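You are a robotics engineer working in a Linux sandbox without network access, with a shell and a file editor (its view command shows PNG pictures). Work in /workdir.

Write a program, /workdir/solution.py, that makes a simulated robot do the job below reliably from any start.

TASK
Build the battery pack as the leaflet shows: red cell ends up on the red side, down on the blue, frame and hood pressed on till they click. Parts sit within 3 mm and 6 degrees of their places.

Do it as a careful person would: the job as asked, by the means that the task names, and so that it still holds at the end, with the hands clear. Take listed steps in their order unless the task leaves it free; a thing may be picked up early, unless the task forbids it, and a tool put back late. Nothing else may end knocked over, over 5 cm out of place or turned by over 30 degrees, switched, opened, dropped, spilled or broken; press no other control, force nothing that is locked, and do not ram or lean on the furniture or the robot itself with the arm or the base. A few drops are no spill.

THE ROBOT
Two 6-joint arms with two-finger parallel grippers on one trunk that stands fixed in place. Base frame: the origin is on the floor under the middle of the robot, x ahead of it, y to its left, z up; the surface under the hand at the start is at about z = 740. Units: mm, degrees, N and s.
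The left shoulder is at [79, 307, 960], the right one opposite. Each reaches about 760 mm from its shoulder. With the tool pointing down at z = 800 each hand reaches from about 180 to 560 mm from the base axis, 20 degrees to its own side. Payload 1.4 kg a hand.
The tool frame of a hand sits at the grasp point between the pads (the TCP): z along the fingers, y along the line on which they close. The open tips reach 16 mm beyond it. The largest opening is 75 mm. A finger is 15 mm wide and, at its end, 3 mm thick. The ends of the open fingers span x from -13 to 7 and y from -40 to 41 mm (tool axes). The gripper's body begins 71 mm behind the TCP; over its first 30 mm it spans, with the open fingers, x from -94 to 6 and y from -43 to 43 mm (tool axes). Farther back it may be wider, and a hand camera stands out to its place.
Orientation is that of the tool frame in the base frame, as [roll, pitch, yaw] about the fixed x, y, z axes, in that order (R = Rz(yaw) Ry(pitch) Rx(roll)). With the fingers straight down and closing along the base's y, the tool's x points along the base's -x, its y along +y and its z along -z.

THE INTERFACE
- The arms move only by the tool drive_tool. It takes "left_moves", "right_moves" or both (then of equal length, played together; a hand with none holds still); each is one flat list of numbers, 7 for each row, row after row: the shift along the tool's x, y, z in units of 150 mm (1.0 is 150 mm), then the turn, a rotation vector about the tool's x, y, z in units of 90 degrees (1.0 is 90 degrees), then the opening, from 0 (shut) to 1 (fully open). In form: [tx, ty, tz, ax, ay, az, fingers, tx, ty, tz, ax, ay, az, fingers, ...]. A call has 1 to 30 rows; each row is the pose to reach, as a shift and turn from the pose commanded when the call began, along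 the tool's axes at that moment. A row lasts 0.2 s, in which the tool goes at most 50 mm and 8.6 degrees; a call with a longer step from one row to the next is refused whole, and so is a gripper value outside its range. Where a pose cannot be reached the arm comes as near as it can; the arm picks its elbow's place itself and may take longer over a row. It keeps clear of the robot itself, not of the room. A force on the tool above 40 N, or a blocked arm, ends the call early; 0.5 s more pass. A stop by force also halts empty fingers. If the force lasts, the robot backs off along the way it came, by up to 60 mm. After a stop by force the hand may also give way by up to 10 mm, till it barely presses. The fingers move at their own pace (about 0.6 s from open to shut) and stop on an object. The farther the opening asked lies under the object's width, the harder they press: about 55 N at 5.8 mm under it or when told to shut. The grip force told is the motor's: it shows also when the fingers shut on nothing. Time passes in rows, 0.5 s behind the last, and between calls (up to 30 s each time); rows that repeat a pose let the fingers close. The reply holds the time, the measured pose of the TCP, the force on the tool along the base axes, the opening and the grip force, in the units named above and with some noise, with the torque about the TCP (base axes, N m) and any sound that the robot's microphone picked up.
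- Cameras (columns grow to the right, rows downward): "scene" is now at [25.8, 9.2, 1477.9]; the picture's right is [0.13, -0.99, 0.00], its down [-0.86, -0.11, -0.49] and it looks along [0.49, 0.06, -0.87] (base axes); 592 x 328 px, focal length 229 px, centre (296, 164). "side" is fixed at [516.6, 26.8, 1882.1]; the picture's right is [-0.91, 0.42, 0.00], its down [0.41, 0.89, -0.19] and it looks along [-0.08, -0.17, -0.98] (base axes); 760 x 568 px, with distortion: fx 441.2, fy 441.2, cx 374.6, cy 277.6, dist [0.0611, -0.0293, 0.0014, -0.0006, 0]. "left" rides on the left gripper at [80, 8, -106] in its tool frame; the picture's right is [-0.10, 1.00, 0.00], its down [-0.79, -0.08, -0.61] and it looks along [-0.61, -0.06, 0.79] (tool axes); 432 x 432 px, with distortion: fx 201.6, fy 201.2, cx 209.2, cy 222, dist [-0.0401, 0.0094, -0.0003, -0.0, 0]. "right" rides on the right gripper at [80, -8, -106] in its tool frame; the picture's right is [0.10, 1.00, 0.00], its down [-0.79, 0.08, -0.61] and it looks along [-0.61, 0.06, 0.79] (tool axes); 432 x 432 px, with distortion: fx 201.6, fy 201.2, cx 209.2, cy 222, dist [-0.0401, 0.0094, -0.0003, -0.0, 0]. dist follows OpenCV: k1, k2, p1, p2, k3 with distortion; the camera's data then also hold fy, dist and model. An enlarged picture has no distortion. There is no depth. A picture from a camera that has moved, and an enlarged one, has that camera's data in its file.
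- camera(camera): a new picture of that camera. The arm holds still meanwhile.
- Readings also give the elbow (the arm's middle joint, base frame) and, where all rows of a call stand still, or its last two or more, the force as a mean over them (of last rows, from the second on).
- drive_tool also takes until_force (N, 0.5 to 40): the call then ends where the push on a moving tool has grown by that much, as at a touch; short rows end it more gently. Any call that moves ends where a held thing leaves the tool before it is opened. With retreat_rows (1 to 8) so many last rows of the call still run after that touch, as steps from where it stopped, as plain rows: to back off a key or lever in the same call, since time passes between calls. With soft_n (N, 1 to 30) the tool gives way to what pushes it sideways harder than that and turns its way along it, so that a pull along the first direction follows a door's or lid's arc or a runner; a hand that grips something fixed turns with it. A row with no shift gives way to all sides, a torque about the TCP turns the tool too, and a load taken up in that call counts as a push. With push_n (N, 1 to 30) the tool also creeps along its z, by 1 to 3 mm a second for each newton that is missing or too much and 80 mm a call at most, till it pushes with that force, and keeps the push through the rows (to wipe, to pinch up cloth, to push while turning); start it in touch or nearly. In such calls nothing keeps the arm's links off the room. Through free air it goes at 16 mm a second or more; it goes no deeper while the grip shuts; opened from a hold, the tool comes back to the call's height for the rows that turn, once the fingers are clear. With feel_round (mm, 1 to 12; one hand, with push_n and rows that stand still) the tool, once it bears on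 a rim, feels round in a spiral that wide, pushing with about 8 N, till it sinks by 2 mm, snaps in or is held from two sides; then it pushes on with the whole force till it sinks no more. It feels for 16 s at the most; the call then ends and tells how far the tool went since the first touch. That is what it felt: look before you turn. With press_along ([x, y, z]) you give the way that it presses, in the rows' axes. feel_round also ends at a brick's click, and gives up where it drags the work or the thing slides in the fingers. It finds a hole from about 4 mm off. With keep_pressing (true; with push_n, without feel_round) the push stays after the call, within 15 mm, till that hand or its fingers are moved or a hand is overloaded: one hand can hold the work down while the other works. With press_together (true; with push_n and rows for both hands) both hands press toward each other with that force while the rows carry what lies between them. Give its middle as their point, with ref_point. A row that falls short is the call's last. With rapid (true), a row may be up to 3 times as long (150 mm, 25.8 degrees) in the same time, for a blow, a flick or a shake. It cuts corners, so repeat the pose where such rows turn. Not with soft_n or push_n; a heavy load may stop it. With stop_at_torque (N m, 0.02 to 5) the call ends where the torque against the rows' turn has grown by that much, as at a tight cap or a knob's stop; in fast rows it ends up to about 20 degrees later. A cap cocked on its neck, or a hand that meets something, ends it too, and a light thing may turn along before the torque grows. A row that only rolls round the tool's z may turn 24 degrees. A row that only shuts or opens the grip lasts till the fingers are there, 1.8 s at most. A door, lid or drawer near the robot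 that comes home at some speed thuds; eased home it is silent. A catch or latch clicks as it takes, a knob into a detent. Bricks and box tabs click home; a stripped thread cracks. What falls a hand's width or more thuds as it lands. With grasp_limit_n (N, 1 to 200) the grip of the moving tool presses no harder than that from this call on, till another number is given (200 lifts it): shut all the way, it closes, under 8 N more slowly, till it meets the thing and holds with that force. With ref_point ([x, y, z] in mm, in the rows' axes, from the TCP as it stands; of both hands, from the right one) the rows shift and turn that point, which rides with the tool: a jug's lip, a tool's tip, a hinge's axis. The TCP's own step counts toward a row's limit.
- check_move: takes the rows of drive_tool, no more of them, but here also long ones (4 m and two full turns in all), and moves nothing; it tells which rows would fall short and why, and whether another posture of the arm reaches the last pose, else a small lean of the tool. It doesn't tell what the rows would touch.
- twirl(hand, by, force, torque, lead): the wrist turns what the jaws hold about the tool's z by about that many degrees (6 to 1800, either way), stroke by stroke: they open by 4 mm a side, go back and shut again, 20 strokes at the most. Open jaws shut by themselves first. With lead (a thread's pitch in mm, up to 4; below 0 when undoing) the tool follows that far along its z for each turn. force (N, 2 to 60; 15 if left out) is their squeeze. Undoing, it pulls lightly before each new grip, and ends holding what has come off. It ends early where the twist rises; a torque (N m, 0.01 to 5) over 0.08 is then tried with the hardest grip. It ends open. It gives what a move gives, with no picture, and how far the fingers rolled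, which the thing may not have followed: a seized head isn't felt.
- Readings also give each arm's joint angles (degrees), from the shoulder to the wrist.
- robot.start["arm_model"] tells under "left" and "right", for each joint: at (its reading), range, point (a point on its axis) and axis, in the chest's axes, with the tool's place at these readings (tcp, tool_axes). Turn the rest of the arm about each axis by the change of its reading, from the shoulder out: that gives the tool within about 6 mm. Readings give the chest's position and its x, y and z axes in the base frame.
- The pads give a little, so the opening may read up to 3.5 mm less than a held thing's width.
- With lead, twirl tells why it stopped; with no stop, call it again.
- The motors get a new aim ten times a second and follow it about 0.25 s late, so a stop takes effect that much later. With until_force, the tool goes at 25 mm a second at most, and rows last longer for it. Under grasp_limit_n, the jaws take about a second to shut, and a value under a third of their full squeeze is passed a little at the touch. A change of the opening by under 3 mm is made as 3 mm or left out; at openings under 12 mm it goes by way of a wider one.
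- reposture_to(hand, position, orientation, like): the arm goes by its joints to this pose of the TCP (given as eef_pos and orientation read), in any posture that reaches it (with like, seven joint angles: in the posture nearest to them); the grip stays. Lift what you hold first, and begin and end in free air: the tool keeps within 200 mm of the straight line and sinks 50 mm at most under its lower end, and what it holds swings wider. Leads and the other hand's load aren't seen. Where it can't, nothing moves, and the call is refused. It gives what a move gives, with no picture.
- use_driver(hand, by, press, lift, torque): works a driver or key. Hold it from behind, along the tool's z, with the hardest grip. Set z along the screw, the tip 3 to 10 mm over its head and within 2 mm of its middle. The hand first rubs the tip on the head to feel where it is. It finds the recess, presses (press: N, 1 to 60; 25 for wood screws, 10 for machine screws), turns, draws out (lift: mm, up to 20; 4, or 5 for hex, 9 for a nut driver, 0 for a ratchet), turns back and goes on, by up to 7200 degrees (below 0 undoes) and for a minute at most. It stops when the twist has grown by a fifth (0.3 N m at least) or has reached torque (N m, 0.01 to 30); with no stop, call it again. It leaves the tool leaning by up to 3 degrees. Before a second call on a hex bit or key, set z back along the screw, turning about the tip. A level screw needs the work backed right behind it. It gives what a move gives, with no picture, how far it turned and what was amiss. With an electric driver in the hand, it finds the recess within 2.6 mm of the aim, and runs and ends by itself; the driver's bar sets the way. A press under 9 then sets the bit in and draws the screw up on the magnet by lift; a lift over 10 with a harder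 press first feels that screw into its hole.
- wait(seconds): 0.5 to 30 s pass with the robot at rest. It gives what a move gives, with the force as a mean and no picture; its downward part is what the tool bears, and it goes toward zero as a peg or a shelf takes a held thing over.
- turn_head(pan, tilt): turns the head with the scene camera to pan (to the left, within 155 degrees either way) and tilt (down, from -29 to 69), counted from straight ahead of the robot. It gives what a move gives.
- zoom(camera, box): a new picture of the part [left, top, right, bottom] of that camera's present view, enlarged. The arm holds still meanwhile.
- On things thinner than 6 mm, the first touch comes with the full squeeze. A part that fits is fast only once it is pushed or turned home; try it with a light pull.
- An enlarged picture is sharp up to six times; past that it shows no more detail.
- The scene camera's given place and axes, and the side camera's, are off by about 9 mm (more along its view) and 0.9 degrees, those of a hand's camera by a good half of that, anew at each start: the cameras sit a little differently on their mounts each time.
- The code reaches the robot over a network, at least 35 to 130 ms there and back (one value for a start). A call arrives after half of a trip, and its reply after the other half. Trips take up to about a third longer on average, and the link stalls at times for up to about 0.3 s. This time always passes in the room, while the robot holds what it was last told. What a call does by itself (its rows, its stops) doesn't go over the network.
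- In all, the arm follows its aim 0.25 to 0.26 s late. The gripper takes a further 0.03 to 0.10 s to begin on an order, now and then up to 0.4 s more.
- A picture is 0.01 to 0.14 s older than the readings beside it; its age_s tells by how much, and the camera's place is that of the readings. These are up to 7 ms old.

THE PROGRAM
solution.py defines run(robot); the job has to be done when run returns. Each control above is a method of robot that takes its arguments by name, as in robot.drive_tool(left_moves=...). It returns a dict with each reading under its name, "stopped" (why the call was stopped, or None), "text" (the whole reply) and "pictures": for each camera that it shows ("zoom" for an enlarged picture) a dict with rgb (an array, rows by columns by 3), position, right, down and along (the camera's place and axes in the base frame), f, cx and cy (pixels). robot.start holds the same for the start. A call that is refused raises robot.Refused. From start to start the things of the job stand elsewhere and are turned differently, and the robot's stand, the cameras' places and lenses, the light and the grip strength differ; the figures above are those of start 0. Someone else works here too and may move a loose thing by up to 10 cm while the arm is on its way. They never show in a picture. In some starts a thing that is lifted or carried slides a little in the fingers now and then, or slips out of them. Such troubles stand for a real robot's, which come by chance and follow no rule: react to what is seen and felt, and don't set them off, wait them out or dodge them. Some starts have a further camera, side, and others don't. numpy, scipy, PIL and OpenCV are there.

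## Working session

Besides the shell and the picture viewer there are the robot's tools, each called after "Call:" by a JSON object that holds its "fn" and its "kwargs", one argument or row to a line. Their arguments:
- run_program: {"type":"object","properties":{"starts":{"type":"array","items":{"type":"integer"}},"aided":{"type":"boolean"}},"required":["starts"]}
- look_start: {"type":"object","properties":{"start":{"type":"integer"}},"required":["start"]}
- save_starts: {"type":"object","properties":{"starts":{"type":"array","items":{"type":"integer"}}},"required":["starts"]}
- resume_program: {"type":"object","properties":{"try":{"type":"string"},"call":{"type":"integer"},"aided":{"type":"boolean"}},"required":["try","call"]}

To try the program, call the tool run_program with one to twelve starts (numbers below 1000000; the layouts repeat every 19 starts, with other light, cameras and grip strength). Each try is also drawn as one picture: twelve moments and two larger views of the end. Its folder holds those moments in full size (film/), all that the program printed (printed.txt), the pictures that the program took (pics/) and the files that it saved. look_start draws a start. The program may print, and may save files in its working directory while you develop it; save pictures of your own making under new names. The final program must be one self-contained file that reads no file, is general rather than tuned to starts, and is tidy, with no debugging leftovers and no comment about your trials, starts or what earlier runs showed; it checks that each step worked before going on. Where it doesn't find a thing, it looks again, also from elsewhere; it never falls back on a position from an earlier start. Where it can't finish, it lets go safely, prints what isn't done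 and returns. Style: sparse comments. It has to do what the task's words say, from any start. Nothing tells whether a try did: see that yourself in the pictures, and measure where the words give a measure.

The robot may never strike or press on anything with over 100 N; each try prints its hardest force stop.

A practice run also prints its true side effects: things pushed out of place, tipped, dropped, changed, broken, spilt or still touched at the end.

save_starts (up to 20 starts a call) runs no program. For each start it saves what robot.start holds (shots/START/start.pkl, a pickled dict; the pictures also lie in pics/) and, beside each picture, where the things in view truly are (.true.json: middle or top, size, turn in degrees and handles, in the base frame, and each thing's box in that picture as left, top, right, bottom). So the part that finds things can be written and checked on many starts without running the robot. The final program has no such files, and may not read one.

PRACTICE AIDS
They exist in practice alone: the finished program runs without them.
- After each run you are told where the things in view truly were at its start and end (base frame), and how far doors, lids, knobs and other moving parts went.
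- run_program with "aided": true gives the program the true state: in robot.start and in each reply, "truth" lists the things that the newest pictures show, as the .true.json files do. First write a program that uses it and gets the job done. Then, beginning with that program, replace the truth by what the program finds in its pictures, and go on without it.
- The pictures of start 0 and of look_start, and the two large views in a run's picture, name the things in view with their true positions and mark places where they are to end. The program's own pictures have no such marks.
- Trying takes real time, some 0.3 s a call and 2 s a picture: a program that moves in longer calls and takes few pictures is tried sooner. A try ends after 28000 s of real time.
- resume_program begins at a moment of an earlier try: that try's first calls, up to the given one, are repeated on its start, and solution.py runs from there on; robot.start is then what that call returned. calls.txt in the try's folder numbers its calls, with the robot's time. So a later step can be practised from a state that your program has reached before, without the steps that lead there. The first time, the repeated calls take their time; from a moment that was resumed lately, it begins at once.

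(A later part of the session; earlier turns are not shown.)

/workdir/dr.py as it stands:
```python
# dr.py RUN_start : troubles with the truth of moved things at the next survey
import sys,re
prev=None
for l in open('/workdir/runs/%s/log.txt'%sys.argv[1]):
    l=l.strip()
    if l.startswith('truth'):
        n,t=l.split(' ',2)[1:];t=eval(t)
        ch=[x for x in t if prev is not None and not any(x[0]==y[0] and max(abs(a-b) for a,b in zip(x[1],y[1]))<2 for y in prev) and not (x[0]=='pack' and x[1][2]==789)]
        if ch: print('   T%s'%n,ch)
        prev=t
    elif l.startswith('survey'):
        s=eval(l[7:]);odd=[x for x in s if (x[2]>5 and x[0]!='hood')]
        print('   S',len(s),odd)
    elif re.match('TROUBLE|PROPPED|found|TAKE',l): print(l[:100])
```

Call:
{"fn": "run_program", "kwargs": {
  "starts": [108,109,110,111,112,113,114,115,116,117,118,119],
  "aided": true
}}

```text
start 108: the program ran to its end; ended at 1186 s after 583 calls; force stops 0; side effects: none; picture: runs/049_start108/film.png
truly, at the start (base frame, mm): green pack cell middle [629.0, 63.0, 775.0], turned -51.0 degrees; green pack cell middle [489.0, 49.0, 775.0], turned -92.0 degrees; green pack cell middle [595.0, 12.0, 775.0], turned 7.0 degrees; green pack cell middle [521.0, 113.0, 779.0], turned -83.0 degrees; green pack cell middle [466.0, 156.0, 779.0], turned -83.0 degrees; green pack cell middle [510.0, 212.0, 779.0], turned -83.0 degrees; red bus bar middle [507.0, -421.0, 754.0], turned 54.0 degrees; blue bus bar middle [647.0, -311.0, 754.0], turned -69.0 degrees; green circuit board middle [482.0, -96.0, 749.0], turned -117.0 degrees; white spacer frame middle [333.0, -116.0, 749.0], turned 115.0 degrees; clear pack hood middle [331.0, -307.0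, 773.0], turned 85.0 degrees; thing middle [571.0, 465.0, 778.0], turned -90.0 degrees; pack base middle [630.0, -140.0, 781.0], turned -90.0 degrees; yellow cell holder middle [490.0, 159.0, 751.0], turned -83.0 degrees; thing middle [571.0, 675.0, 778.0], turned -90.0 degrees; thing middle [677.0, 465.0, 778.0], turned -90.0 degrees
truly, at the end (base frame, mm): green pack cell middle [617.0, -166.0, 789.0], turned -78.0 degrees; green pack cell middle [617.0, -140.0, 789.0], turned -107.0 degrees; green pack cell middle [616.0, -114.0, 789.0], turned -68.0 degrees; green pack cell middle [643.0, -140.0, 789.0], turned -101.0 degrees; green pack cell middle [643.0, -166.0, 789.0], turned -11.0 degrees; green pack cell middle [643.0, -114.0, 789.0], turned -147.0 degrees; red bus bar middle [507.0, -421.0, 754.0], turned 54.0 degrees; blue bus bar middle [647.0, -311.0, 754.0], turned -69.0 degrees; green circuit board middle [482.0, -96.0, 749.0], turned -117.0 degrees; white spacer frame middle [333.0, -116.0, 749.0], turned 115.0 degrees; clear pack hood middle [331.0, -307.0, 773.0], turned 85.0 degrees
Setback: forced drop
Setback: forced drop
Setback: no grip reaches the cell with its red end down
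Setback: no grip reaches the cell with its red end down
Setback: forced drop
Setback: forced drop
Setback: forced drop
Setback: forced drop
Not done: frame, blue bus bar, red bus bar, circuit board, hood

start 109: the program ran to its end; ended at 828 s after 448 calls; force stops 0; side effects: none; picture: runs/049_start109/film.png
truly, at the start (base frame, mm): green pack cell middle [528.0, 654.0, 775.0], turned -154.0 degrees; green pack cell middle [516.0, 372.0, 775.0], turned 18.0 degrees; green pack cell middle [406.0, 261.0, 775.0], turned -151.0 degrees; green pack cell middle [428.0, 398.0, 779.0], turned -87.0 degrees; green pack cell middle [376.0, 446.0, 779.0], turned -87.0 degrees; green pack cell middle [423.0, 498.0, 779.0], turned -87.0 degrees; red bus bar middle [458.0, -92.0, 754.0], turned 68.0 degrees; blue bus bar middle [402.0, 161.0, 754.0], turned 95.0 degrees; green circuit board middle [499.0, 69.0, 749.0], turned -23.0 degrees; white spacer frame middle [538.0, -87.0, 749.0], turned -97.0 degrees; clear pack hood middle [739.0, -105.0, 773.0], turned -34.0 degrees; yellow cell holder middle [401.0, 447.0, 751.0], turned -87.0 degrees; thing middle [569.0, -345.0, 779.0], turned -90.0 degrees; thing middle [677.0, -345.0, 779.0], turned -90.0 degrees
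truly, at the end (base frame, mm): green pack cell middle [618.0, 260.0, 789.0], turned 167.0 degrees; green pack cell middle [618.0, 234.0, 789.0], turned -119.0 degrees; green pack cell middle [618.0, 285.0, 789.0], turned 102.0 degrees; green pack cell middle [644.0, 260.0, 789.0], turned -101.0 degrees; green pack cell middle [644.0, 234.0, 789.0], turned -109.0 degrees; green pack cell middle [643.0, 285.0, 789.0], turned -81.0 degrees; red bus bar middle [458.0, -92.0, 754.0], turned 68.0 degrees; blue bus bar middle [402.0, 161.0, 754.0], turned 95.0 degrees; green circuit board middle [499.0, 69.0, 749.0], turned -23.0 degrees; white spacer frame middle [538.0, -87.0, 749.0], turned -97.0 degrees; clear pack hood middle [739.0, -105.0, 773.0], turned -34.0 degrees
Setback: forced drop
Setback: forced drop
Setback: forced drop
Setback: forced drop
Setback: forced drop
Setback: forced drop
Not done: frame, blue bus bar, red bus bar, circuit board, hood

start 110: the program ran to its end; ended at 813 s after 461 calls; force stops 0; side effects: none; picture: runs/049_start110/film.png
truly, at the start (base frame, mm): green pack cell middle [671.0, 223.0, 775.0], turned -95.0 degrees; green pack cell middle [615.0, 352.0, 775.0], turned -135.0 degrees; green pack cell middle [359.0, 362.0, 775.0], turned 93.0 degrees; green pack cell middle [526.0, 289.0, 779.0], turned -98.0 degrees; green pack cell middle [483.0, 345.0, 779.0], turned -98.0 degrees; green pack cell middle [540.0, 388.0, 779.0], turned -98.0 degrees; red bus bar middle [414.0, -347.0, 754.0], turned -61.0 degrees; blue bus bar middle [394.0, -82.0, 754.0], turned -5.0 degrees; green circuit board middle [489.0, 135.0, 749.0], turned -141.0 degrees; white spacer frame middle [535.0, -107.0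, 749.0], turned -142.0 degrees; clear pack hood middle [553.0, -250.0, 773.0], turned -48.0 degrees; thing middle [569.0, -545.0, 779.0], turned -90.0 degrees; yellow cell holder middle [508.0, 342.0, 751.0], turned -98.0 degrees; thing middle [571.0, 665.0, 778.0], turned -90.0 degrees
truly, at the end (base frame, mm): green pack cell middle [617.0, 61.0, 789.0], turned -102.0 degrees; green pack cell middle [616.0, 86.0, 789.0], turned 56.0 degrees; green pack cell middle [616.0, 34.0, 789.0], turned 168.0 degrees; green pack cell middle [642.0, 87.0, 789.0], turned 12.0 degrees; green pack cell middle [643.0, 34.0, 789.0], turned -88.0 degrees; green pack cell middle [642.0, 61.0, 789.0], turned -125.0 degrees; red bus bar middle [414.0, -347.0, 754.0], turned -61.0 degrees; blue bus bar middle [394.0, -82.0, 754.0], turned -5.0 degrees; green circuit board middle [489.0, 135.0, 749.0], turned -141.0 degrees; white spacer frame middle [535.0, -107.0, 749.0], turned -142.0 degrees; clear pack hood middle [553.0, -250.0, 773.0], turned -48.0 degrees
Setback: forced drop
Setback: forced drop
Setback: forced drop
Setback: forced drop
Setback: forced drop
Setback: forced drop
Not done: frame, blue bus bar, red bus bar, circuit board, hood

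start 111: the program ran to its end; ended at 2531 s after 1378 calls; force stops 0; side effects: none; picture: runs/049_start111/film.png
truly, at the start (base frame, mm): green pack cell middle [399.0, 304.0, 775.0], turned -75.0 degrees; green pack cell middle [427.0, 19.0, 775.0], turned 3.0 degrees; green pack cell middle [450.0, -63.0, 775.0], turned -168.0 degrees; green pack cell middle [618.0, 187.0, 779.0], turned -67.0 degrees; green pack cell middle [552.0, 213.0, 779.0], turned -67.0 degrees; green pack cell middle [578.0, 279.0, 779.0], turned -67.0 degrees; red bus bar middle [437.0, -468.0, 754.0], turned 68.0 degrees; blue bus bar middle [398.0, -294.0, 754.0], turned 86.0 degrees; green circuit board middle [314.0, -45.0, 749.0], turned 83.0 degrees; white spacer frame middle [534.0, -278.0, 749.0], turned -86.0 degrees; clear pack hood middle [663.0, -275.0, 773.0], turned 9.0 degrees; thing middle [521.0, 565.0, 778.0], turned -90.0 degrees; pack base middle [580.0, -40.0, 781.0], turned -90.0 degrees; thing middle [627.0, 565.0, 778.0], turned -90.0 degrees; yellow cell holder middle [575.0, 223.0, 751.0], turned -67.0 degrees
truly, at the end (base frame, mm): green pack cell middle [399.0, 304.0, 775.0], turned -75.0 degrees; green pack cell middle [427.0, 19.0, 775.0], turned 3.0 degrees; green pack cell middle [450.0, -63.0, 775.0], turned -168.0 degrees; green pack cell middle [593.0, -41.0, 789.0], turned -79.0 degrees; green pack cell middle [593.0, -67.0, 789.0], turned 144.0 degrees; green pack cell middle [175.0, 45.0, 751.0], turned -160.0 degrees; red bus bar middle [437.0, -468.0, 754.0], turned 68.0 degrees; blue bus bar middle [398.0, -294.0, 754.0], turned 86.0 degrees; green circuit board middle [314.0, -45.0, 749.0], turned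 83.0 degrees; white spacer frame middle [534.0, -278.0, 749.0], turned -86.0 degrees; clear pack hood middle [663.0, -275.0, 773.0], turned 9.0 degrees
Setback: forced drop
Setback: forced drop
Setback: forced drop
Setback: no grip reaches the cell with its red end down
Setback: no grip reaches the cell with its red end down
Setback: no grip reaches the cell with its red end down
Setback: no grip reaches the cell with its red end down
Setback: no grip reaches the cell with its red end down
Setback: no grip reaches the cell with its red end down
Setback: no grip reaches the cell with its red end down
Setback: no grip reaches the cell with its red end down
Setback: no grip reaches the cell with its red end down
Setback: no grip reaches the cell with its red end down
Setback: no grip reaches the cell with its red end down
Setback: no grip reaches the cell with its red end down
Setback: no grip reaches the cell with its red end down
Setback: no grip reaches the cell with its red end down
Setback: no grip reaches the cell with its red end down
Setback: no grip reaches the cell with its red end down
Setback: no grip reaches the cell with its red end down
Not done: cell with its red end down, cell with its red end up, cell with its red end up, cell with its red end up, frame, blue bus bar, red bus bar, circuit board, hood

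start 112: the program ran to its end; ended at 952 s after 484 calls; force stops 0; side effects: none; picture: runs/049_start112/film.png
truly, at the start (base frame, mm): green pack cell middle [520.0, 97.0, 775.0], turned -70.0 degrees; green pack cell middle [518.0, 197.0, 775.0], turned -157.0 degrees; green pack cell middle [540.0, -17.0, 775.0], turned -53.0 degrees; green pack cell middle [582.0, 299.0, 779.0], turned -75.0 degrees; green pack cell middle [521.0, 334.0, 779.0], turned -75.0 degrees; green pack cell middle [556.0, 395.0, 779.0], turned -75.0 degrees; red bus bar middle [404.0, -360.0, 754.0], turned -142.0 degrees; blue bus bar middle [495.0, -65.0, 754.0], turned 9.0 degrees; green circuit board middle [437.0, 41.0, 749.0], turned -104.0 degrees; white spacer frame middle [416.0, -208.0, 749.0], turned -7.0 degrees; clear pack hood middle [652.0, -211.0, 773.0], turned -111.0 degrees; yellow cell holder middle [545.0, 341.0, 751.0], turned -75.0 degrees; thing middle [571.0, 665.0, 778.0], turned -90.0 degrees; pack base middle [630.0, 60.0, 781.0], turned -90.0 degrees
truly, at the end (base frame, mm): green pack cell middle [520.0, 97.0, 775.0], turned -70.0 degrees; green pack cell middle [518.0, 197.0, 775.0], turned -157.0 degrees; green pack cell middle [540.0, -17.0, 775.0], turned -53.0 degrees; green pack cell middle [643.0, 60.0, 789.0], turned -101.0 degrees; green pack cell middle [643.0, 34.0, 789.0], turned -14.0 degrees; green pack cell middle [724.0, 354.0, 750.0], turned -171.0 degrees; red bus bar middle [404.0, -360.0, 754.0], turned -142.0 degrees; blue bus bar middle [495.0, -65.0, 754.0], turned 9.0 degrees; green circuit board middle [437.0, 41.0, 749.0], turned -104.0 degrees; white spacer frame middle [416.0, -208.0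, 749.0], turned -7.0 degrees; clear pack hood middle [652.0, -211.0, 773.0], turned -111.0 degrees
Setback: forced drop
Setback: forced drop
Setback: no grip reaches the cell with its red end down
Setback: no grip reaches the cell with its red end down
Setback: no grip reaches the cell with its red end down
Setback: no grip reaches the cell with its red end down
Setback: no grip reaches the cell with its red end down
Setback: no grip reaches the cell with its red end down
Setback: no grip reaches the cell with its red end down
Setback: no grip reaches the cell with its red end down
Setback: no grip reaches the cell with its red end down
Setback: no grip reaches the cell with its red end down
Setback: no grip reaches the cell with its red end down
Setback: no grip reaches the cell with its red end down
Setback: no grip reaches the cell with its red end down
Setback: no grip reaches the cell with its red end down
Setback: no grip reaches the cell with its red end down
Setback: no grip reaches the cell with its red end down
Setback: no grip reaches the cell with its red end down
Setback: a pose is out of the reach of the left arm
Not done: cell with its red end down, cell with its red end up, cell with its red end up, cell with its red end up, frame, blue bus bar, red bus bar, circuit board, hood

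start 113: the program ran to its end; ended at 900 s after 483 calls; force stops 0; side effects: none; picture: runs/049_start113/film.png
truly, at the start (base frame, mm): green pack cell middle [517.0, 149.0, 775.0], turned 120.0 degrees; green pack cell middle [606.0, 273.0, 775.0], turned -102.0 degrees; green pack cell middle [410.0, 202.0, 775.0], turned -2.0 degrees; green pack cell middle [484.0, 305.0, 779.0], turned -69.0 degrees; green pack cell middle [419.0, 334.0, 779.0], turned -69.0 degrees; green pack cell middle [449.0, 399.0, 779.0], turned -69.0 degrees; red bus bar middle [560.0, -198.0, 754.0], turned -32.0 degrees; blue bus bar middle [467.0, 69.0, 754.0], turned 79.0 degrees; green circuit board middle [375.0, 55.0, 749.0], turned 120.0 degrees; white spacer frame middle [368.0, -119.0, 749.0], turned -165.0 degrees; clear pack hood middle [668.0, -365.0, 773.0], turned -34.0 degrees; yellow cell holder middle [443.0, 343.0, 751.0], turned -69.0 degrees; thing middle [571.0, 665.0, 778.0], turned -90.0 degrees
truly, at the end (base frame, mm): green pack cell middle [616.0, 60.0, 789.0], turned 100.0 degrees; green pack cell middle [616.0, 34.0, 789.0], turned 87.0 degrees; green pack cell middle [616.0, 86.0, 789.0], turned 123.0 degrees; green pack cell middle [642.0, 61.0, 789.0], turned -91.0 degrees; green pack cell middle [642.0, 86.0, 789.0], turned -31.0 degrees; green pack cell middle [643.0, 34.0, 789.0], turned -89.0 degrees; red bus bar middle [560.0, -198.0, 754.0], turned -32.0 degrees; blue bus bar middle [467.0, 68.0, 754.0], turned 80.0 degrees; green circuit board middle [375.0, 55.0, 749.0], turned 120.0 degrees; white spacer frame middle [368.0, -119.0, 749.0], turned -165.0 degrees; clear pack hood middle [668.0, -365.0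, 773.0], turned -34.0 degrees
Setback: forced drop
Setback: forced drop
Setback: forced drop
Setback: forced drop
Setback: forced drop
Setback: forced drop
Not done: frame, blue bus bar, red bus bar, circuit board, hood

start 114: the program ran to its end; ended at 2488 s after 1911 calls; force stops 0; side effects: tp cell2 on the floor; picture: runs/049_start114/film.png
truly, at the start (base frame, mm): green pack cell middle [613.0, 86.0, 775.0], turned -39.0 degrees; green pack cell middle [519.0, 355.0, 775.0], turned -179.0 degrees; green pack cell middle [417.0, -35.0, 775.0], turned 68.0 degrees; green pack cell middle [500.0, 143.0, 779.0], turned -95.0 degrees; green pack cell middle [454.0, 197.0, 779.0], turned -95.0 degrees; green pack cell middle [508.0, 242.0, 779.0], turned -95.0 degrees; red bus bar middle [463.0, -233.0, 754.0], turned -24.0 degrees; blue bus bar middle [423.0, -150.0, 754.0], turned -162.0 degrees; green circuit board middle [425.0, -397.0, 749.0], turned 97.0 degrees; white spacer frame middle [318.0, 59.0, 749.0], turned -158.0 degrees; clear pack hood middle [553.0, -473.0, 773.0], turned 1.0 degrees; thing middle [521.0, 565.0, 778.0], turned -90.0 degrees; yellow cell holder middle [479.0, 195.0, 751.0], turned -95.0 degrees; pack base middle [580.0, -40.0, 781.0], turned -90.0 degrees; thing middle [627.0, 565.0, 778.0], turned -90.0 degrees
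truly, at the end (base frame, mm): green pack cell middle [567.0, -66.0, 789.0], turned 119.0 degrees; green pack cell middle [567.0, -40.0, 789.0], turned 147.0 degrees; green pack cell middle [-156.0, -314.0, 11.0], turned 111.0 degrees; green pack cell middle [592.0, -14.0, 789.0], turned 84.0 degrees; green pack cell middle [593.0, -39.0, 789.0], turned -123.0 degrees; green pack cell middle [592.0, -66.0, 789.0], turned -116.0 degrees; red bus bar middle [463.0, -233.0, 754.0], turned -24.0 degrees; blue bus bar middle [422.0, -151.0, 754.0], turned -163.0 degrees; green circuit board middle [425.0, -397.0, 749.0], turned 97.0 degrees; white spacer frame middle [318.0, 59.0, 749.0], turned -158.0 degrees; clear pack hood middle [553.0, -473.0, 773.0], turned 1.0 degrees
Setback: forced drop
Setback: forced drop
Setback: forced drop
Setback: forced drop
Setback: forced drop
Setback: the cell with its red end up is not seen
Setback: the cell with its red end up is not seen
Setback: the cell with its red end up is not seen
Setback: the cell with its red end up is not seen
Setback: the cell with its red end up is not seen
Setback: the cell with its red end up is not seen
Setback: the cell with its red end up is not seen
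Setback: the cell with its red end up is not seen
Setback: the cell with its red end up is not seen
Setback: the cell with its red end up is not seen
Setback: the cell with its red end up is not seen
Setback: the cell with its red end up is not seen
Setback: the cell with its red end up is not seen
Setback: the cell with its red end up is not seen
Setback: the cell with its red end up is not seen
Setback: the cell with its red end up is not seen
Setback: the cell with its red end up is not seen
Setback: the cell with its red end up is not seen
Not done: cell with its red end up, frame, blue bus bar, red bus bar, circuit board, hood

start 115: the program ran to its end; ended at 796 s after 423 calls; force stops 0; side effects: none; picture: runs/049_start115/film.png
truly, at the start (base frame, mm): green pack cell middle [473.0, 95.0, 775.0], turned -139.0 degrees; green pack cell middle [627.0, 187.0, 775.0], turned -171.0 degrees; green pack cell middle [333.0, -35.0, 775.0], turned 83.0 degrees; green pack cell middle [441.0, 266.0, 779.0], turned -70.0 degrees; green pack cell middle [377.0, 296.0, 779.0], turned -70.0 degrees; green pack cell middle [407.0, 360.0, 779.0], turned -70.0 degrees; red bus bar middle [471.0, -81.0, 754.0], turned -29.0 degrees; blue bus bar middle [641.0, -379.0, 754.0], turned 163.0 degrees; green circuit board middle [579.0, -251.0, 749.0], turned -173.0 degrees; white spacer frame middle [264.0, -144.0, 749.0], turned 89.0 degrees; clear pack hood middle [449.0, -201.0, 773.0], turned 154.0 degrees; yellow cell holder middle [401.0, 304.0, 751.0], turned -70.0 degrees; thing middle [519.0, -595.0, 779.0], turned -90.0 degrees; thing middle [521.0, 615.0, 778.0], turned -90.0 degrees; thing middle [627.0, -595.0, 779.0], turned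 -90.0 degrees; thing middle [627.0, 615.0, 778.0], turned -90.0 degrees
truly, at the end (base frame, mm): green pack cell middle [567.0, 36.0, 789.0], turned -172.0 degrees; green pack cell middle [567.0, -16.0, 789.0], turned 169.0 degrees; green pack cell middle [567.0, 10.0, 789.0], turned 92.0 degrees; green pack cell middle [593.0, -15.0, 789.0], turned -176.0 degrees; green pack cell middle [592.0, 36.0, 789.0], turned 75.0 degrees; green pack cell middle [592.0, 10.0, 789.0], turned -101.0 degrees; red bus bar middle [471.0, -81.0, 754.0], turned -29.0 degrees; blue bus bar middle [641.0, -379.0, 754.0], turned 163.0 degrees; green circuit board middle [579.0, -251.0, 749.0], turned -173.0 degrees; white spacer frame middle [264.0, -144.0, 749.0], turned 89.0 degrees; clear pack hood middle [449.0, -201.0, 773.0], turned 154.0 degrees
Setback: forced drop
Setback: forced drop
Setback: forced drop
Setback: forced drop
Setback: forced drop
Setback: forced drop
Not done: frame, blue bus bar, red bus bar, circuit board, hood

start 116: the program ran to its end; ended at 846 s after 448 calls; force stops 0; side effects: none; picture: runs/049_start116/film.png
truly, at the start (base frame, mm): green pack cell middle [457.0, 298.0, 775.0], turned -2.0 degrees; green pack cell middle [441.0, 24.0, 775.0], turned 162.0 degrees; green pack cell middle [647.0, 108.0, 775.0], turned -110.0 degrees; green pack cell middle [485.0, 140.0, 779.0], turned -90.0 degrees; green pack cell middle [435.0, 190.0, 779.0], turned -90.0 degrees; green pack cell middle [485.0, 240.0, 779.0], turned -90.0 degrees; red bus bar middle [444.0, -323.0, 754.0], turned -161.0 degrees; blue bus bar middle [453.0, -153.0, 754.0], turned 105.0 degrees; green circuit board middle [355.0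, -200.0, 749.0], turned 82.0 degrees; white spacer frame middle [495.0, -516.0, 749.0], turned 145.0 degrees; clear pack hood middle [224.0, -263.0, 773.0], turned 104.0 degrees; thing middle [521.0, 515.0, 778.0], turned -90.0 degrees; yellow cell holder middle [460.0, 190.0, 751.0], turned -90.0 degrees; pack base middle [580.0, -90.0, 781.0], turned -90.0 degrees; thing middle [627.0, 515.0, 778.0], turned -90.0 degrees; thing middle [521.0, 725.0, 778.0], turned -90.0 degrees
truly, at the end (base frame, mm): green pack cell middle [566.0, -116.0, 789.0], turned -47.0 degrees; green pack cell middle [566.0, -64.0, 789.0], turned -59.0 degrees; green pack cell middle [567.0, -90.0, 789.0], turned -130.0 degrees; green pack cell middle [593.0, -116.0, 789.0], turned 8.0 degrees; green pack cell middle [593.0, -90.0, 789.0], turned -124.0 degrees; green pack cell middle [592.0, -64.0, 789.0], turned -154.0 degrees; red bus bar middle [444.0, -323.0, 754.0], turned -161.0 degrees; blue bus bar middle [453.0, -153.0, 754.0], turned 105.0 degrees; green circuit board middle [355.0, -200.0, 749.0], turned 82.0 degrees; white spacer frame middle [495.0, -516.0, 749.0], turned 145.0 degrees; clear pack hood middle [224.0, -263.0, 773.0], turned 104.0 degrees
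Setback: forced drop
Setback: forced drop
Setback: forced drop
Setback: forced drop
Setback: forced drop
Setback: forced drop
Not done: frame, blue bus bar, red bus bar, circuit board, hood

start 117: the program ran to its end; ended at 1073 s after 501 calls; force stops 0; side effects: none; picture: runs/049_start117/film.png
truly, at the start (base frame, mm): green pack cell middle [499.0, 214.0, 775.0], turned 6.0 degrees; green pack cell middle [372.0, -6.0, 775.0], turned -160.0 degrees; green pack cell middle [476.0, -236.0, 775.0], turned -111.0 degrees; green pack cell middle [592.0, 28.0, 779.0], turned -115.0 degrees; green pack cell middle [568.0, 95.0, 779.0], turned -115.0 degrees; green pack cell middle [634.0, 119.0, 779.0], turned -115.0 degrees; red bus bar middle [412.0, -177.0, 754.0], turned -172.0 degrees; blue bus bar middle [553.0, -192.0, 754.0], turned -72.0 degrees; green circuit board middle [499.0, -58.0, 749.0], turned -93.0 degrees; white spacer frame middle [509.0, -333.0, 749.0], turned -179.0 degrees; clear pack hood middle [475.0, -476.0, 773.0], turned 87.0 degrees; thing middle [571.0, 465.0, 778.0], turned -90.0 degrees; pack base middle [630.0, -140.0, 781.0], turned -90.0 degrees; thing middle [571.0, 675.0, 778.0], turned -90.0 degrees
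truly, at the end (base frame, mm): green pack cell middle [499.0, 214.0, 775.0], turned 6.0 degrees; green pack cell middle [372.0, -6.0, 775.0], turned -160.0 degrees; green pack cell middle [476.0, -236.0, 775.0], turned -111.0 degrees; green pack cell middle [643.0, 38.0, 751.0], turned -37.0 degrees; green pack cell middle [642.0, -140.0, 789.0], turned -141.0 degrees; green pack cell middle [642.0, -166.0, 789.0], turned 169.0 degrees; red bus bar middle [412.0, -177.0, 754.0], turned -172.0 degrees; blue bus bar middle [553.0, -192.0, 754.0], turned -72.0 degrees; green circuit board middle [499.0, -58.0, 749.0], turned -93.0 degrees; white spacer frame middle [509.0, -333.0, 749.0], turned -179.0 degrees; clear pack hood middle [475.0, -476.0, 773.0], turned 87.0 degrees
Setback: forced drop
Setback: forced drop
Setback: a pose is out of the reach of the right arm
Setback: no grip reaches the cell with its red end down
Setback: no grip reaches the cell with its red end down
Setback: no grip reaches the cell with its red end down
Setback: no grip reaches the cell with its red end down
Setback: no grip reaches the cell with its red end down
Setback: no grip reaches the cell with its red end down
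Setback: no grip reaches the cell with its red end down
Setback: no grip reaches the cell with its red end down
Setback: no grip reaches the cell with its red end down
Setback: no grip reaches the cell with its red end down
Setback: no grip reaches the cell with its red end down
Setback: no grip reaches the cell with its red end down
Setback: no grip reaches the cell with its red end down
Setback: no grip reaches the cell with its red end down
Setback: no grip reaches the cell with its red end down
Setback: no grip reaches the cell with its red end down
Setback: no grip reaches the cell with its red end down
Setback: no grip reaches the cell with its red end down
Not done: cell with its red end down, cell with its red end up, cell with its red end up, cell with its red end up, frame, blue bus bar, red bus bar, circuit board, hood

start 118: the program ran to its end; ended at 1989 s after 1077 calls; force stops 0; side effects: tp cell4 on the floor; picture: runs/049_start118/film.png
truly, at the start (base frame, mm): green pack cell middle [529.0, 118.0, 775.0], turned -177.0 degrees; green pack cell middle [580.0, 427.0, 775.0], turned 128.0 degrees; green pack cell middle [412.0, 242.0, 775.0], turned 25.0 degrees; green pack cell middle [558.0, 258.0, 779.0], turned -98.0 degrees; green pack cell middle [515.0, 315.0, 779.0], turned -98.0 degrees; green pack cell middle [572.0, 357.0, 779.0], turned -98.0 degrees; red bus bar middle [674.0, -107.0, 754.0], turned 80.0 degrees; blue bus bar middle [335.0, -341.0, 754.0], turned 143.0 degrees; green circuit board middle [502.0, 27.0, 749.0], turned 95.0 degrees; white spacer frame middle [399.0, 108.0, 749.0], turned 55.0 degrees; clear pack hood middle [784.0, -212.0, 773.0], turned -161.0 degrees; pack base middle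 [630.0, 60.0, 781.0], turned -90.0 degrees; yellow cell holder middle [540.0, 311.0, 751.0], turned -98.0 degrees
truly, at the end (base frame, mm): green pack cell middle [617.0, 60.0, 789.0], turned -177.0 degrees; green pack cell middle [616.0, 34.0, 789.0], turned 93.0 degrees; green pack cell middle [617.0, 86.0, 789.0], turned -125.0 degrees; green pack cell middle [643.0, 34.0, 789.0], turned -101.0 degrees; green pack cell middle [-652.0, 711.0, 11.0], turned -28.0 degrees; green pack cell middle [643.0, 86.0, 789.0], turned -140.0 degrees; red bus bar middle [674.0, -107.0, 754.0], turned 80.0 degrees; blue bus bar middle [335.0, -341.0, 754.0], turned 143.0 degrees; green circuit board middle [500.0, 24.0, 749.0], turned 93.0 degrees; white spacer frame middle [399.0, 108.0, 749.0], turned 55.0 degrees; clear pack hood middle [784.0, -212.0, 773.0], turned -161.0 degrees
Setback: forced drop
Setback: forced drop
Setback: the cell with its red end down is not where it was
Setback: the cell with its red end down is not where it was
Setback: the cell with its red end down is not where it was
Setback: the cell with its red end down is not seen
Setback: the cell with its red end down is not where it was
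Setback: the cell with its red end down is not where it was
Setback: the cell with its red end down is not where it was
Setback: the cell with its red end down is not where it was
Setback: the cell with its red end down is not where it was
Setback: the fingers missed the cell with its red end down
Setback: the cell with its red end down is not where it was
Setback: the cell with its red end down is not where it was
Setback: the cell with its red end down is not seen
Setback: forced drop
Setback: forced drop
Setback: forced drop
Setback: forced drop
Not done: frame, blue bus bar, red bus bar, circuit board, hood

start 119: the program ran to its end; ended at 987 s after 500 calls; force stops 0; side effects: none; picture: runs/049_start119/film.png
truly, at the start (base frame, mm): green pack cell middle [463.0, 456.0, 775.0], turned 21.0 degrees; green pack cell middle [570.0, 77.0, 775.0], turned -16.0 degrees; green pack cell middle [488.0, 143.0, 775.0], turned 130.0 degrees; green pack cell middle [597.0, 266.0, 779.0], turned -103.0 degrees; green pack cell middle [560.0, 326.0, 779.0], turned -103.0 degrees; green pack cell middle [620.0, 364.0, 779.0], turned -103.0 degrees; red bus bar middle [656.0, -124.0, 754.0], turned 67.0 degrees; blue bus bar middle [531.0, -228.0, 754.0], turned -130.0 degrees; green circuit board middle [420.0, 47.0, 749.0], turned -117.0 degrees; white spacer frame middle [445.0, -90.0, 749.0], turned -160.0 degrees; clear pack hood middle [372.0, -341.0, 773.0], turned -20.0 degrees; yellow cell holder middle [584.0, 320.0, 751.0], turned -103.0 degrees; pack base middle [680.0, 60.0, 781.0], turned -90.0 degrees
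truly, at the end (base frame, mm): green pack cell middle [667.0, 86.0, 789.0], turned 33.0 degrees; green pack cell middle [667.0, 34.0, 789.0], turned -137.0 degrees; green pack cell middle [666.0, 60.0, 789.0], turned 111.0 degrees; green pack cell middle [692.0, 87.0, 789.0], turned 102.0 degrees; green pack cell middle [693.0, 34.0, 789.0], turned -97.0 degrees; green pack cell middle [692.0, 61.0, 789.0], turned -146.0 degrees; red bus bar middle [656.0, -124.0, 754.0], turned 67.0 degrees; blue bus bar middle [531.0, -228.0, 754.0], turned -130.0 degrees; green circuit board middle [420.0, 47.0, 749.0], turned -117.0 degrees; white spacer frame middle [445.0, -90.0, 749.0], turned -160.0 degrees; clear pack hood middle [372.0, -341.0, 773.0], turned -20.0 degrees
Setback: forced drop
Setback: forced drop
Setback: forced drop
Setback: forced drop
Setback: forced drop
Setback: forced drop
Not done: frame, blue bus bar, red bus bar, circuit board, hood
```

```bash
cd /workdir; python3 dr.py 049_start118 | cut -c1-170 | sed -n 1,70p
```

```text
   S 12 []
TAKE minus left final q [  1.02  27.13 128.37 -27.53   0.77   0.68] cost 4.27 [69.0]
TROUBLE forced drop [103.2]
   T1 [('pack', [-652, 711, 11], 90, -28)]
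   S 12 [('minus', [386, -645, 761], 108)]
TAKE minus left final q [  3.41  37.88 109.39 -19.18  -5.21  -4.04] cost 4.19 [115.7]
TAKE minus left final q [ -4.83  35.22 114.55 -21.78   4.09   3.17] cost 4.39 [193.9]
TROUBLE forced drop [213.3]
   T3 [('pack', [660, 172, 751], 90, -96)]
   S 11 [('minus', [667, 167, 751], 89), ('minus', [389, -647, 761], 108)]
TAKE minus left stage q [-13.93  65.56  63.33   7.36  -5.28  -5.49] cost 20.52 [227.5]
TAKE minus right final q [  9.44  40.06 113.66  34.25 -20.57  68.27] cost 5.76 [307.8]
TAKE minus right stage q [-45.71  49.    83.55  29.91  -4.21 -29.  ] cost 22.23 [376.8]
TROUBLE the cell with its red end down is not where it was [388.7]
   S 10 [('minus', [410, -646, 761], 108)]
TAKE minus right stage q [-48.33  50.12  87.66  13.47 -18.84 -22.14] cost 24.55 [398.3]
TROUBLE the cell with its red end down is not where it was [436.3]
   S 10 []
TAKE minus left final q [-15.61  62.84  60.02  10.74  35.36  28.85] cost 6.02 [487.0]
TROUBLE the cell with its red end down is not where it was [491.1]
   S 9 []
TROUBLE the cell with its red end down is not seen [611.0]
   S 10 [('minus', [374, -644, 761], 108)]
TAKE minus right stage q [-46.9   46.7   87.96  27.68  -4.8  -30.24] cost 28.16 [623.4]
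TROUBLE the cell with its red end down is not where it was [660.5]
   S 10 []
TAKE minus left final q [-10.98  74.77  42.18  19.43  58.56  41.75] cost 12.65 [711.8]
PROPPED
TROUBLE the cell with its red end down is not where it was [720.7]
   S 10 [('minus', [395, -644, 761], 108)]
TAKE minus right rake q [-48.91  58.61  67.64  35.86  -1.95  -6.02] [ 25.89 -26.82  51.13] [735.9]
   S 10 []
TAKE minus left final q [-10.89  73.73  44.25  18.5   58.66  41.88] cost 16.01 [842.4]
TROUBLE the cell with its red end down is not where it was [853.0]
   S 10 []
TAKE minus left stage q [-10.28  77.92  39.04  19.75  61.71  43.01] cost 42.11 [867.3]
TROUBLE the cell with its red end down is not where it was [913.3]
   S 10 []
TAKE minus left final q [-10.72  77.47  36.16  25.43  60.05  44.88] cost 36.16 [927.5]
TROUBLE the cell with its red end down is not where it was [976.9]
   S 10 []
TAKE minus left final q [-11.88  66.45  61.11   0.2   51.83  31.29] cost 40.02 [992.3]
TROUBLE the fingers missed the cell with its red end down [1047.8]
   S 10 [('minus', [385, -641, 761], 108)]
TAKE minus right rake q [-49.58  56.48  71.81  33.81  -1.97  -6.07] [ 25.91 -26.68  51.48] [1063.3]
   S 10 [('minus', [394, -641, 761], 108)]
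TAKE minus right stage q [-49.46  47.51  92.7   11.49 -19.45 -23.3 ] cost 30.51 [1125.7]
TROUBLE the cell with its red end down is not where it was [1165.4]
   S 10 [('minus', [379, -647, 754], 96)]
TAKE minus right stage q [-48.71  40.84 105.44   4.39 -12.82 -43.57] cost 23.69 [1175.4]
TROUBLE the cell with its red end down is not where it was [1214.5]
   S 9 []
TROUBLE the cell with its red end down is not seen [1334.9]
   S 10 []
TAKE minus left final q [-10.7   77.57  36.2   24.92  60.27  44.55] cost 47.83 [1348.0]
PROPPED
TROUBLE forced drop [1413.6]
   T37 [('pack', [479, 41, 753], 90, 96), ('circ', [500, 24, 749], 0, 93)]
   S 10 [('minus', [477, 44, 751], 90)]
TAKE minus left stage q [-38.64  43.79 101.12   6.34 -22.75 -35.18] cost 22.62 [1427.9]
TAKE minus right final q [ 54.13  47.06  99.75  42.49  20.03 -64.44] cost 6.13 [1483.4]
TAKE plus left final q [ 13.13  41.72 100.17  -9.93   2.39   2.03] cost 3.61 [1552.2]
TROUBLE forced drop [1589.6]
   T38 [('pack', [581, 164, 751], 90, 108)]
   S 9 [('plus', [579, 165, 751], 89)]
TAKE plus left final q [-21.9   35.19 112.16 -15.38  -1.38  -1.31] cost 3.61 [1603.1]
TAKE plus left final q [-10.15  14.47 147.72 -30.3   -0.05  -0.17] cost 4.27 [1665.0]
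TROUBLE forced drop [1692.5]
   T39 [('pack', [568, 216, 750], 90, -74), ('pack', [469, 136, 751], 90, 37)]
   S 8 [('plus', [568, 218, 751], 89), ('plus', [469, 136, 751], 90)]
```

```bash
cd /workdir && grep -n "seated\|askew\|found by hand" runs/049_start118/log.txt | cut -c1-170; grep -n "seated\|askew\|found by hand" runs/049_start114/log.txt | cut -c1-170 | tail -12
```

```text
166:  seated 29 minus 0.77 [ 1.67 -1.49 -0.51 -0.03  0.57  0.  ]
359:  seated 62 minus 0.84 [-1.92 -0.83  0.22 -0.37  1.33  0.  ]
889:  seated 151 minus 0.83 [ 1.83  0.82  0.17 -0.67  0.74 -0.  ]
1020:  seated 174 plus 0.76 [-0.39  0.26  0.36  0.3   0.78 -0.  ]
1208:  seated 207 plus 0.70 [-0.26  0.14  0.48  0.15  0.08  0.  ]
1423:  seated 245 plus 0.75 [-0.18 -0.1   0.12 -0.08  0.57 -0.  ]
313:  seated 56 minus 0.78 [ 1.98 -1.69 -0.22 -0.03  0.21 -0.  ]
544:  seated 93 minus 0.79 [ 1.15  0.93 -0.12  0.09  0.45  0.  ]
593:  seated 100 plus 0.28 [ 2.48  0.94  8.17  0.54  0.88 -0.  ]
594:  askew 101 0.55 [25.94 25.23  2.29  2.72 -1.64 -0.01]
606:  seated 104 plus 0.17 [ 2.25  1.62 -0.08 -0.2   0.33 -0.  ]
607:  askew 105 0.51 [ 22.89 -18.24   3.5   -0.52   0.06   1.45]
736:  seated 131 plus 0.79 [-0.46  0.27  0.58  0.07  0.51 -0.  ]
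808:  seated 142 plus 0.29 [ 1.37 -0.64 10.99  0.72 -0.03 -0.  ]
809:  askew 143 0.77 [-1.9  21.65  4.17  1.89 -0.13 -0.  ]
821:  seated 146 plus 0.01 [-0.33  0.13 28.9  -0.02 -0.01  0.  ]
822:  askew 147 0.38 [-5.4  34.05 19.04 -2.53 14.59  1.47]
965:  seated 173 plus 0.73 [-1.03  1.39  0.68  0.76  0.48 -0.  ]
```

```bash
cd /workdir && grep -n "^survey" runs/049_start118/log.txt | sed "s/('holder[^)]*), //;s/('hood[^)]*), //;s/('frame[^)]*),* *//;s/('board[^)]*),* *//;s/('red[^)]*),* *//;s/('blue[^)]*),* *//" | cut -c1-220 | sed -n 2,20p; grep -n "truth" runs/049_start118/log.txt | cut -c1-30 | tr '\n' ' ' | cut -c1-900; cat sv.py; cat tq.py
```

```text
82:survey [('minus', [568, 253, 779], 0), ('minus', [583, 352, 779], 0), ('plus', [593, 421, 775], 0), ('plus', [536, 113, 775], 0), ('plus', [423, 238, 775], 0), ('minus', [386, -645, 761], 108)]
203:survey [('minus', [667, 167, 751], 89), ('plus', [590, 424, 775], 0), ('plus', [536, 114, 775], 0), ('plus', [422, 240, 775], 0), ('minus', [389, -647, 761], 108)]
374:survey [('plus', [590, 424, 775], 0), ('plus', [535, 115, 775], 0), ('plus', [422, 240, 775], 0), ('minus', [410, -646, 761], 108)]
389:survey [('plus', [590, 424, 775], 0), ('plus', [422, 240, 775], 0), ('plus', [535, 115, 775], 0), ('minus', [649, 55, 785], 0)]
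410:survey [('plus', [589, 428, 775], 0), ('plus', [420, 244, 775], 0), ('plus', [530, 120, 775], 0)]
428:survey [('plus', [591, 424, 775], 0), ('plus', [422, 240, 775], 0), ('plus', [533, 115, 775], 0), ('minus', [374, -644, 761], 108)]
443:survey [('plus', [591, 424, 775], 0), ('plus', [422, 240, 775], 0), ('plus', [533, 115, 775], 0), ('minus', [645, 55, 785], 0)]
474:survey [('plus', [591, 424, 775], 0), ('plus', [533, 115, 775], 0), ('plus', [422, 240, 775], 0), ('minus', [395, -644, 761], 108)]
499:survey [('plus', [591, 424, 775], 0), ('plus', [532, 115, 775], 0), ('plus', [422, 240, 775], 0), ('minus', [645, 56, 785], 0)]
537:survey [('plus', [591, 423, 775], 0), ('plus', [532, 115, 775], 0), ('plus', [422, 240, 775], 0), ('minus', [644, 56, 785], 0)]
557:survey [('plus', [592, 423, 775], 0), ('plus', [422, 240, 775], 0), ('plus', [531, 116, 775], 0), ('minus', [642, 57, 785], 0)]
586:survey [('plus', [592, 423, 775], 0), ('plus', [422, 240, 775], 0), ('plus', [530, 116, 775], 0), ('minus', [642, 57, 785], 0)]
633:survey [('plus', [592, 423, 775], 0), ('plus', [422, 240, 775], 0), ('plus', [531, 116, 775], 0), ('minus', [385, -641, 761], 108)]
658:survey [('plus', [592, 423, 775], 0), ('plus', [422, 240, 775], 0), ('plus', [531, 116, 775], 0), ('minus', [394, -641, 761], 108)]
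673:survey [('plus', [592, 423, 775], 0), ('plus', [422, 240, 775], 0), ('plus', [530, 116, 775], 0), ('minus', [379, -647, 754], 96)]
689:survey [('plus', [590, 427, 775], 0), ('plus', [420, 244, 775], 0), ('plus', [528, 120, 775], 0)]
707:survey [('plus', [592, 423, 775], 0), ('plus', [422, 240, 775], 0), ('plus', [531, 116, 775], 0), ('minus', [643, 56, 785], 0)]
754:survey [('minus', [477, 44, 751], 90), ('plus', [590, 427, 775], 0), ('plus', [420, 244, 775], 0), ('plus', [528, 120, 775], 0), ]
927:survey [('plus', [579, 165, 751], 89), ('plus', [528, 120, 775], 0), ('plus', [420, 243, 775], 0), ]
3:  truth 0 [('pack', [529, 11 80:  truth 1 [('pack', [529, 1 81:  truth 2 [('pack', [529, 1 201:  truth 3 [('pack', [529,  202:  truth 4 [('pack', [529,  372:  truth 5 [('pack', [529,  373:  truth 6 [('pack', [529,  387:  truth 7 [('pack', [529,  388:  truth 8 [('pack', [529,  407:  truth 9 [('pack', [529,  408:  truth 10 [('pack', [529, 409:  truth 11 [('pack', [529, 426:  truth 12 [('pack', [529, 427:  truth 13 [('pack', [529, 441:  truth 14 [('pack', [529, 442:  truth 15 [('pack', [529, 472:  truth 16 [('pack', [529, 473:  truth 17 [('pack', [529, 497:  truth 18 [('pack', [529, 498:  truth 19 [('pack', [529, 535:  truth 20 [('pack', [529, 536:  truth 21 [('pack', [529, 555:  truth 22 [('pack', [529, 556:  truth 23 [('pack', [529, 584:  truth 24 [('pack', [529, 585:  truth 25 [('pack', [529, 631:  truth 26 [('pack', [529, 632:  truth 27 [('pack', [529, 656:  truth 28 [('pack', [529, 6
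# sv.py OUT file.pkl[:x,y] ... crops of survey pictures round a table point
from survey import *
from dev import *
ims=[]
for a in sys.argv[2:]:
    fn,_,p=a.partition(':');v=View(stitch(*pickle.load(open(fn,'rb'))[:2]))
    im=(255*(v.rgb/255.)**.8).astype(np.uint8)
    if p:
        p=[float(x) for x in p.split(',')];u,w=v.pixel(apply(inv(v.cam),(p[0],p[1],750))).astype(int);h=int(p[2]) if len(p)>2 else 110
        im=cv2.resize(np.pad(im,((h,h),(h,h),(0,0)))[w:w+2*h,u:u+2*h],(440,440),interpolation=cv2.INTER_CUBIC)
    ims.append(im)
sheet(ims,sys.argv[1],min(3,len(ims)))
# tq.py RUN_start N kind : propped search on a survey picture
from survey import *
from dev import *
def load(run,n):
    S0=Survey(View(stitch(*pickle.load(open(f'runs/{run}/survey0.pkl','rb'))[:2])));base=S0.find_base()
    S=Survey(View(stitch(*pickle.load(open(f'runs/{run}/survey{n}.pkl','rb'))[:2])))
    tr=[eval(l.strip().split(' ',2)[2]) for l in open(f'runs/{run}/log.txt') if l.startswith(f'  truth {n} ')]
    return S,base,tr[0] if tr else []
if __name__=='__main__':
  ims=[]
  for a in sys.argv[1:]:
    run,n,kind=a.split(':');S,base,tr=load(run,int(n))
    order=[k for k,_ in SEATS];i=order.index(kind);pack=[base]+[Thing(k,base.T@s) for k,s in SEATS[:i]]
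    t0=time.time();found=S.find_parts(order[i:]+['holder'],pack,(),kind)
    print(a,'%.1fs'%(time.time()-t0),[x for x in tr if x[2] not in(0,180) and x[1][2]<815])
    c=sorted([x for x in S.all if family(x[1].kind)==family(kind)],key=lambda c:-c[0])
    for sc,t in c[:4]+[x for x in c if not askew(x[1].T)][:1]: print('   %.2f'%sc,t.centre.round(),round(lean(t.T)),np.round(t.note,2))
    t=[t for t in found if family(t.kind)==family(kind)]
    if t:
        t=max(t,key=lambda t:askew(t.T));im=draw(S.view,[(t.shape,S.eye@t.T)],2);u,v=(S.view.pixel(apply(S.eye,t.centre))*2).astype(int);ims.append(np.pad(im,((150,150),(150,150),(0,0)))[v:v+300,u:u+300])
  sheet(ims,'pics/tq.png',4)
```

```bash
cd /workdir && python3 sv.py /tmp/m.png runs/049_start118/survey2.pkl:386,-645 runs/049_start118/survey8.pkl:640,50 runs/049_start118/survey7.pkl:640,50 runs/049_start112/survey6.pkl:724,354 runs/049_start117/survey6.pkl:643,38 runs/049_start111/survey6.pkl:175,45,160
```

```text
(no output)
```

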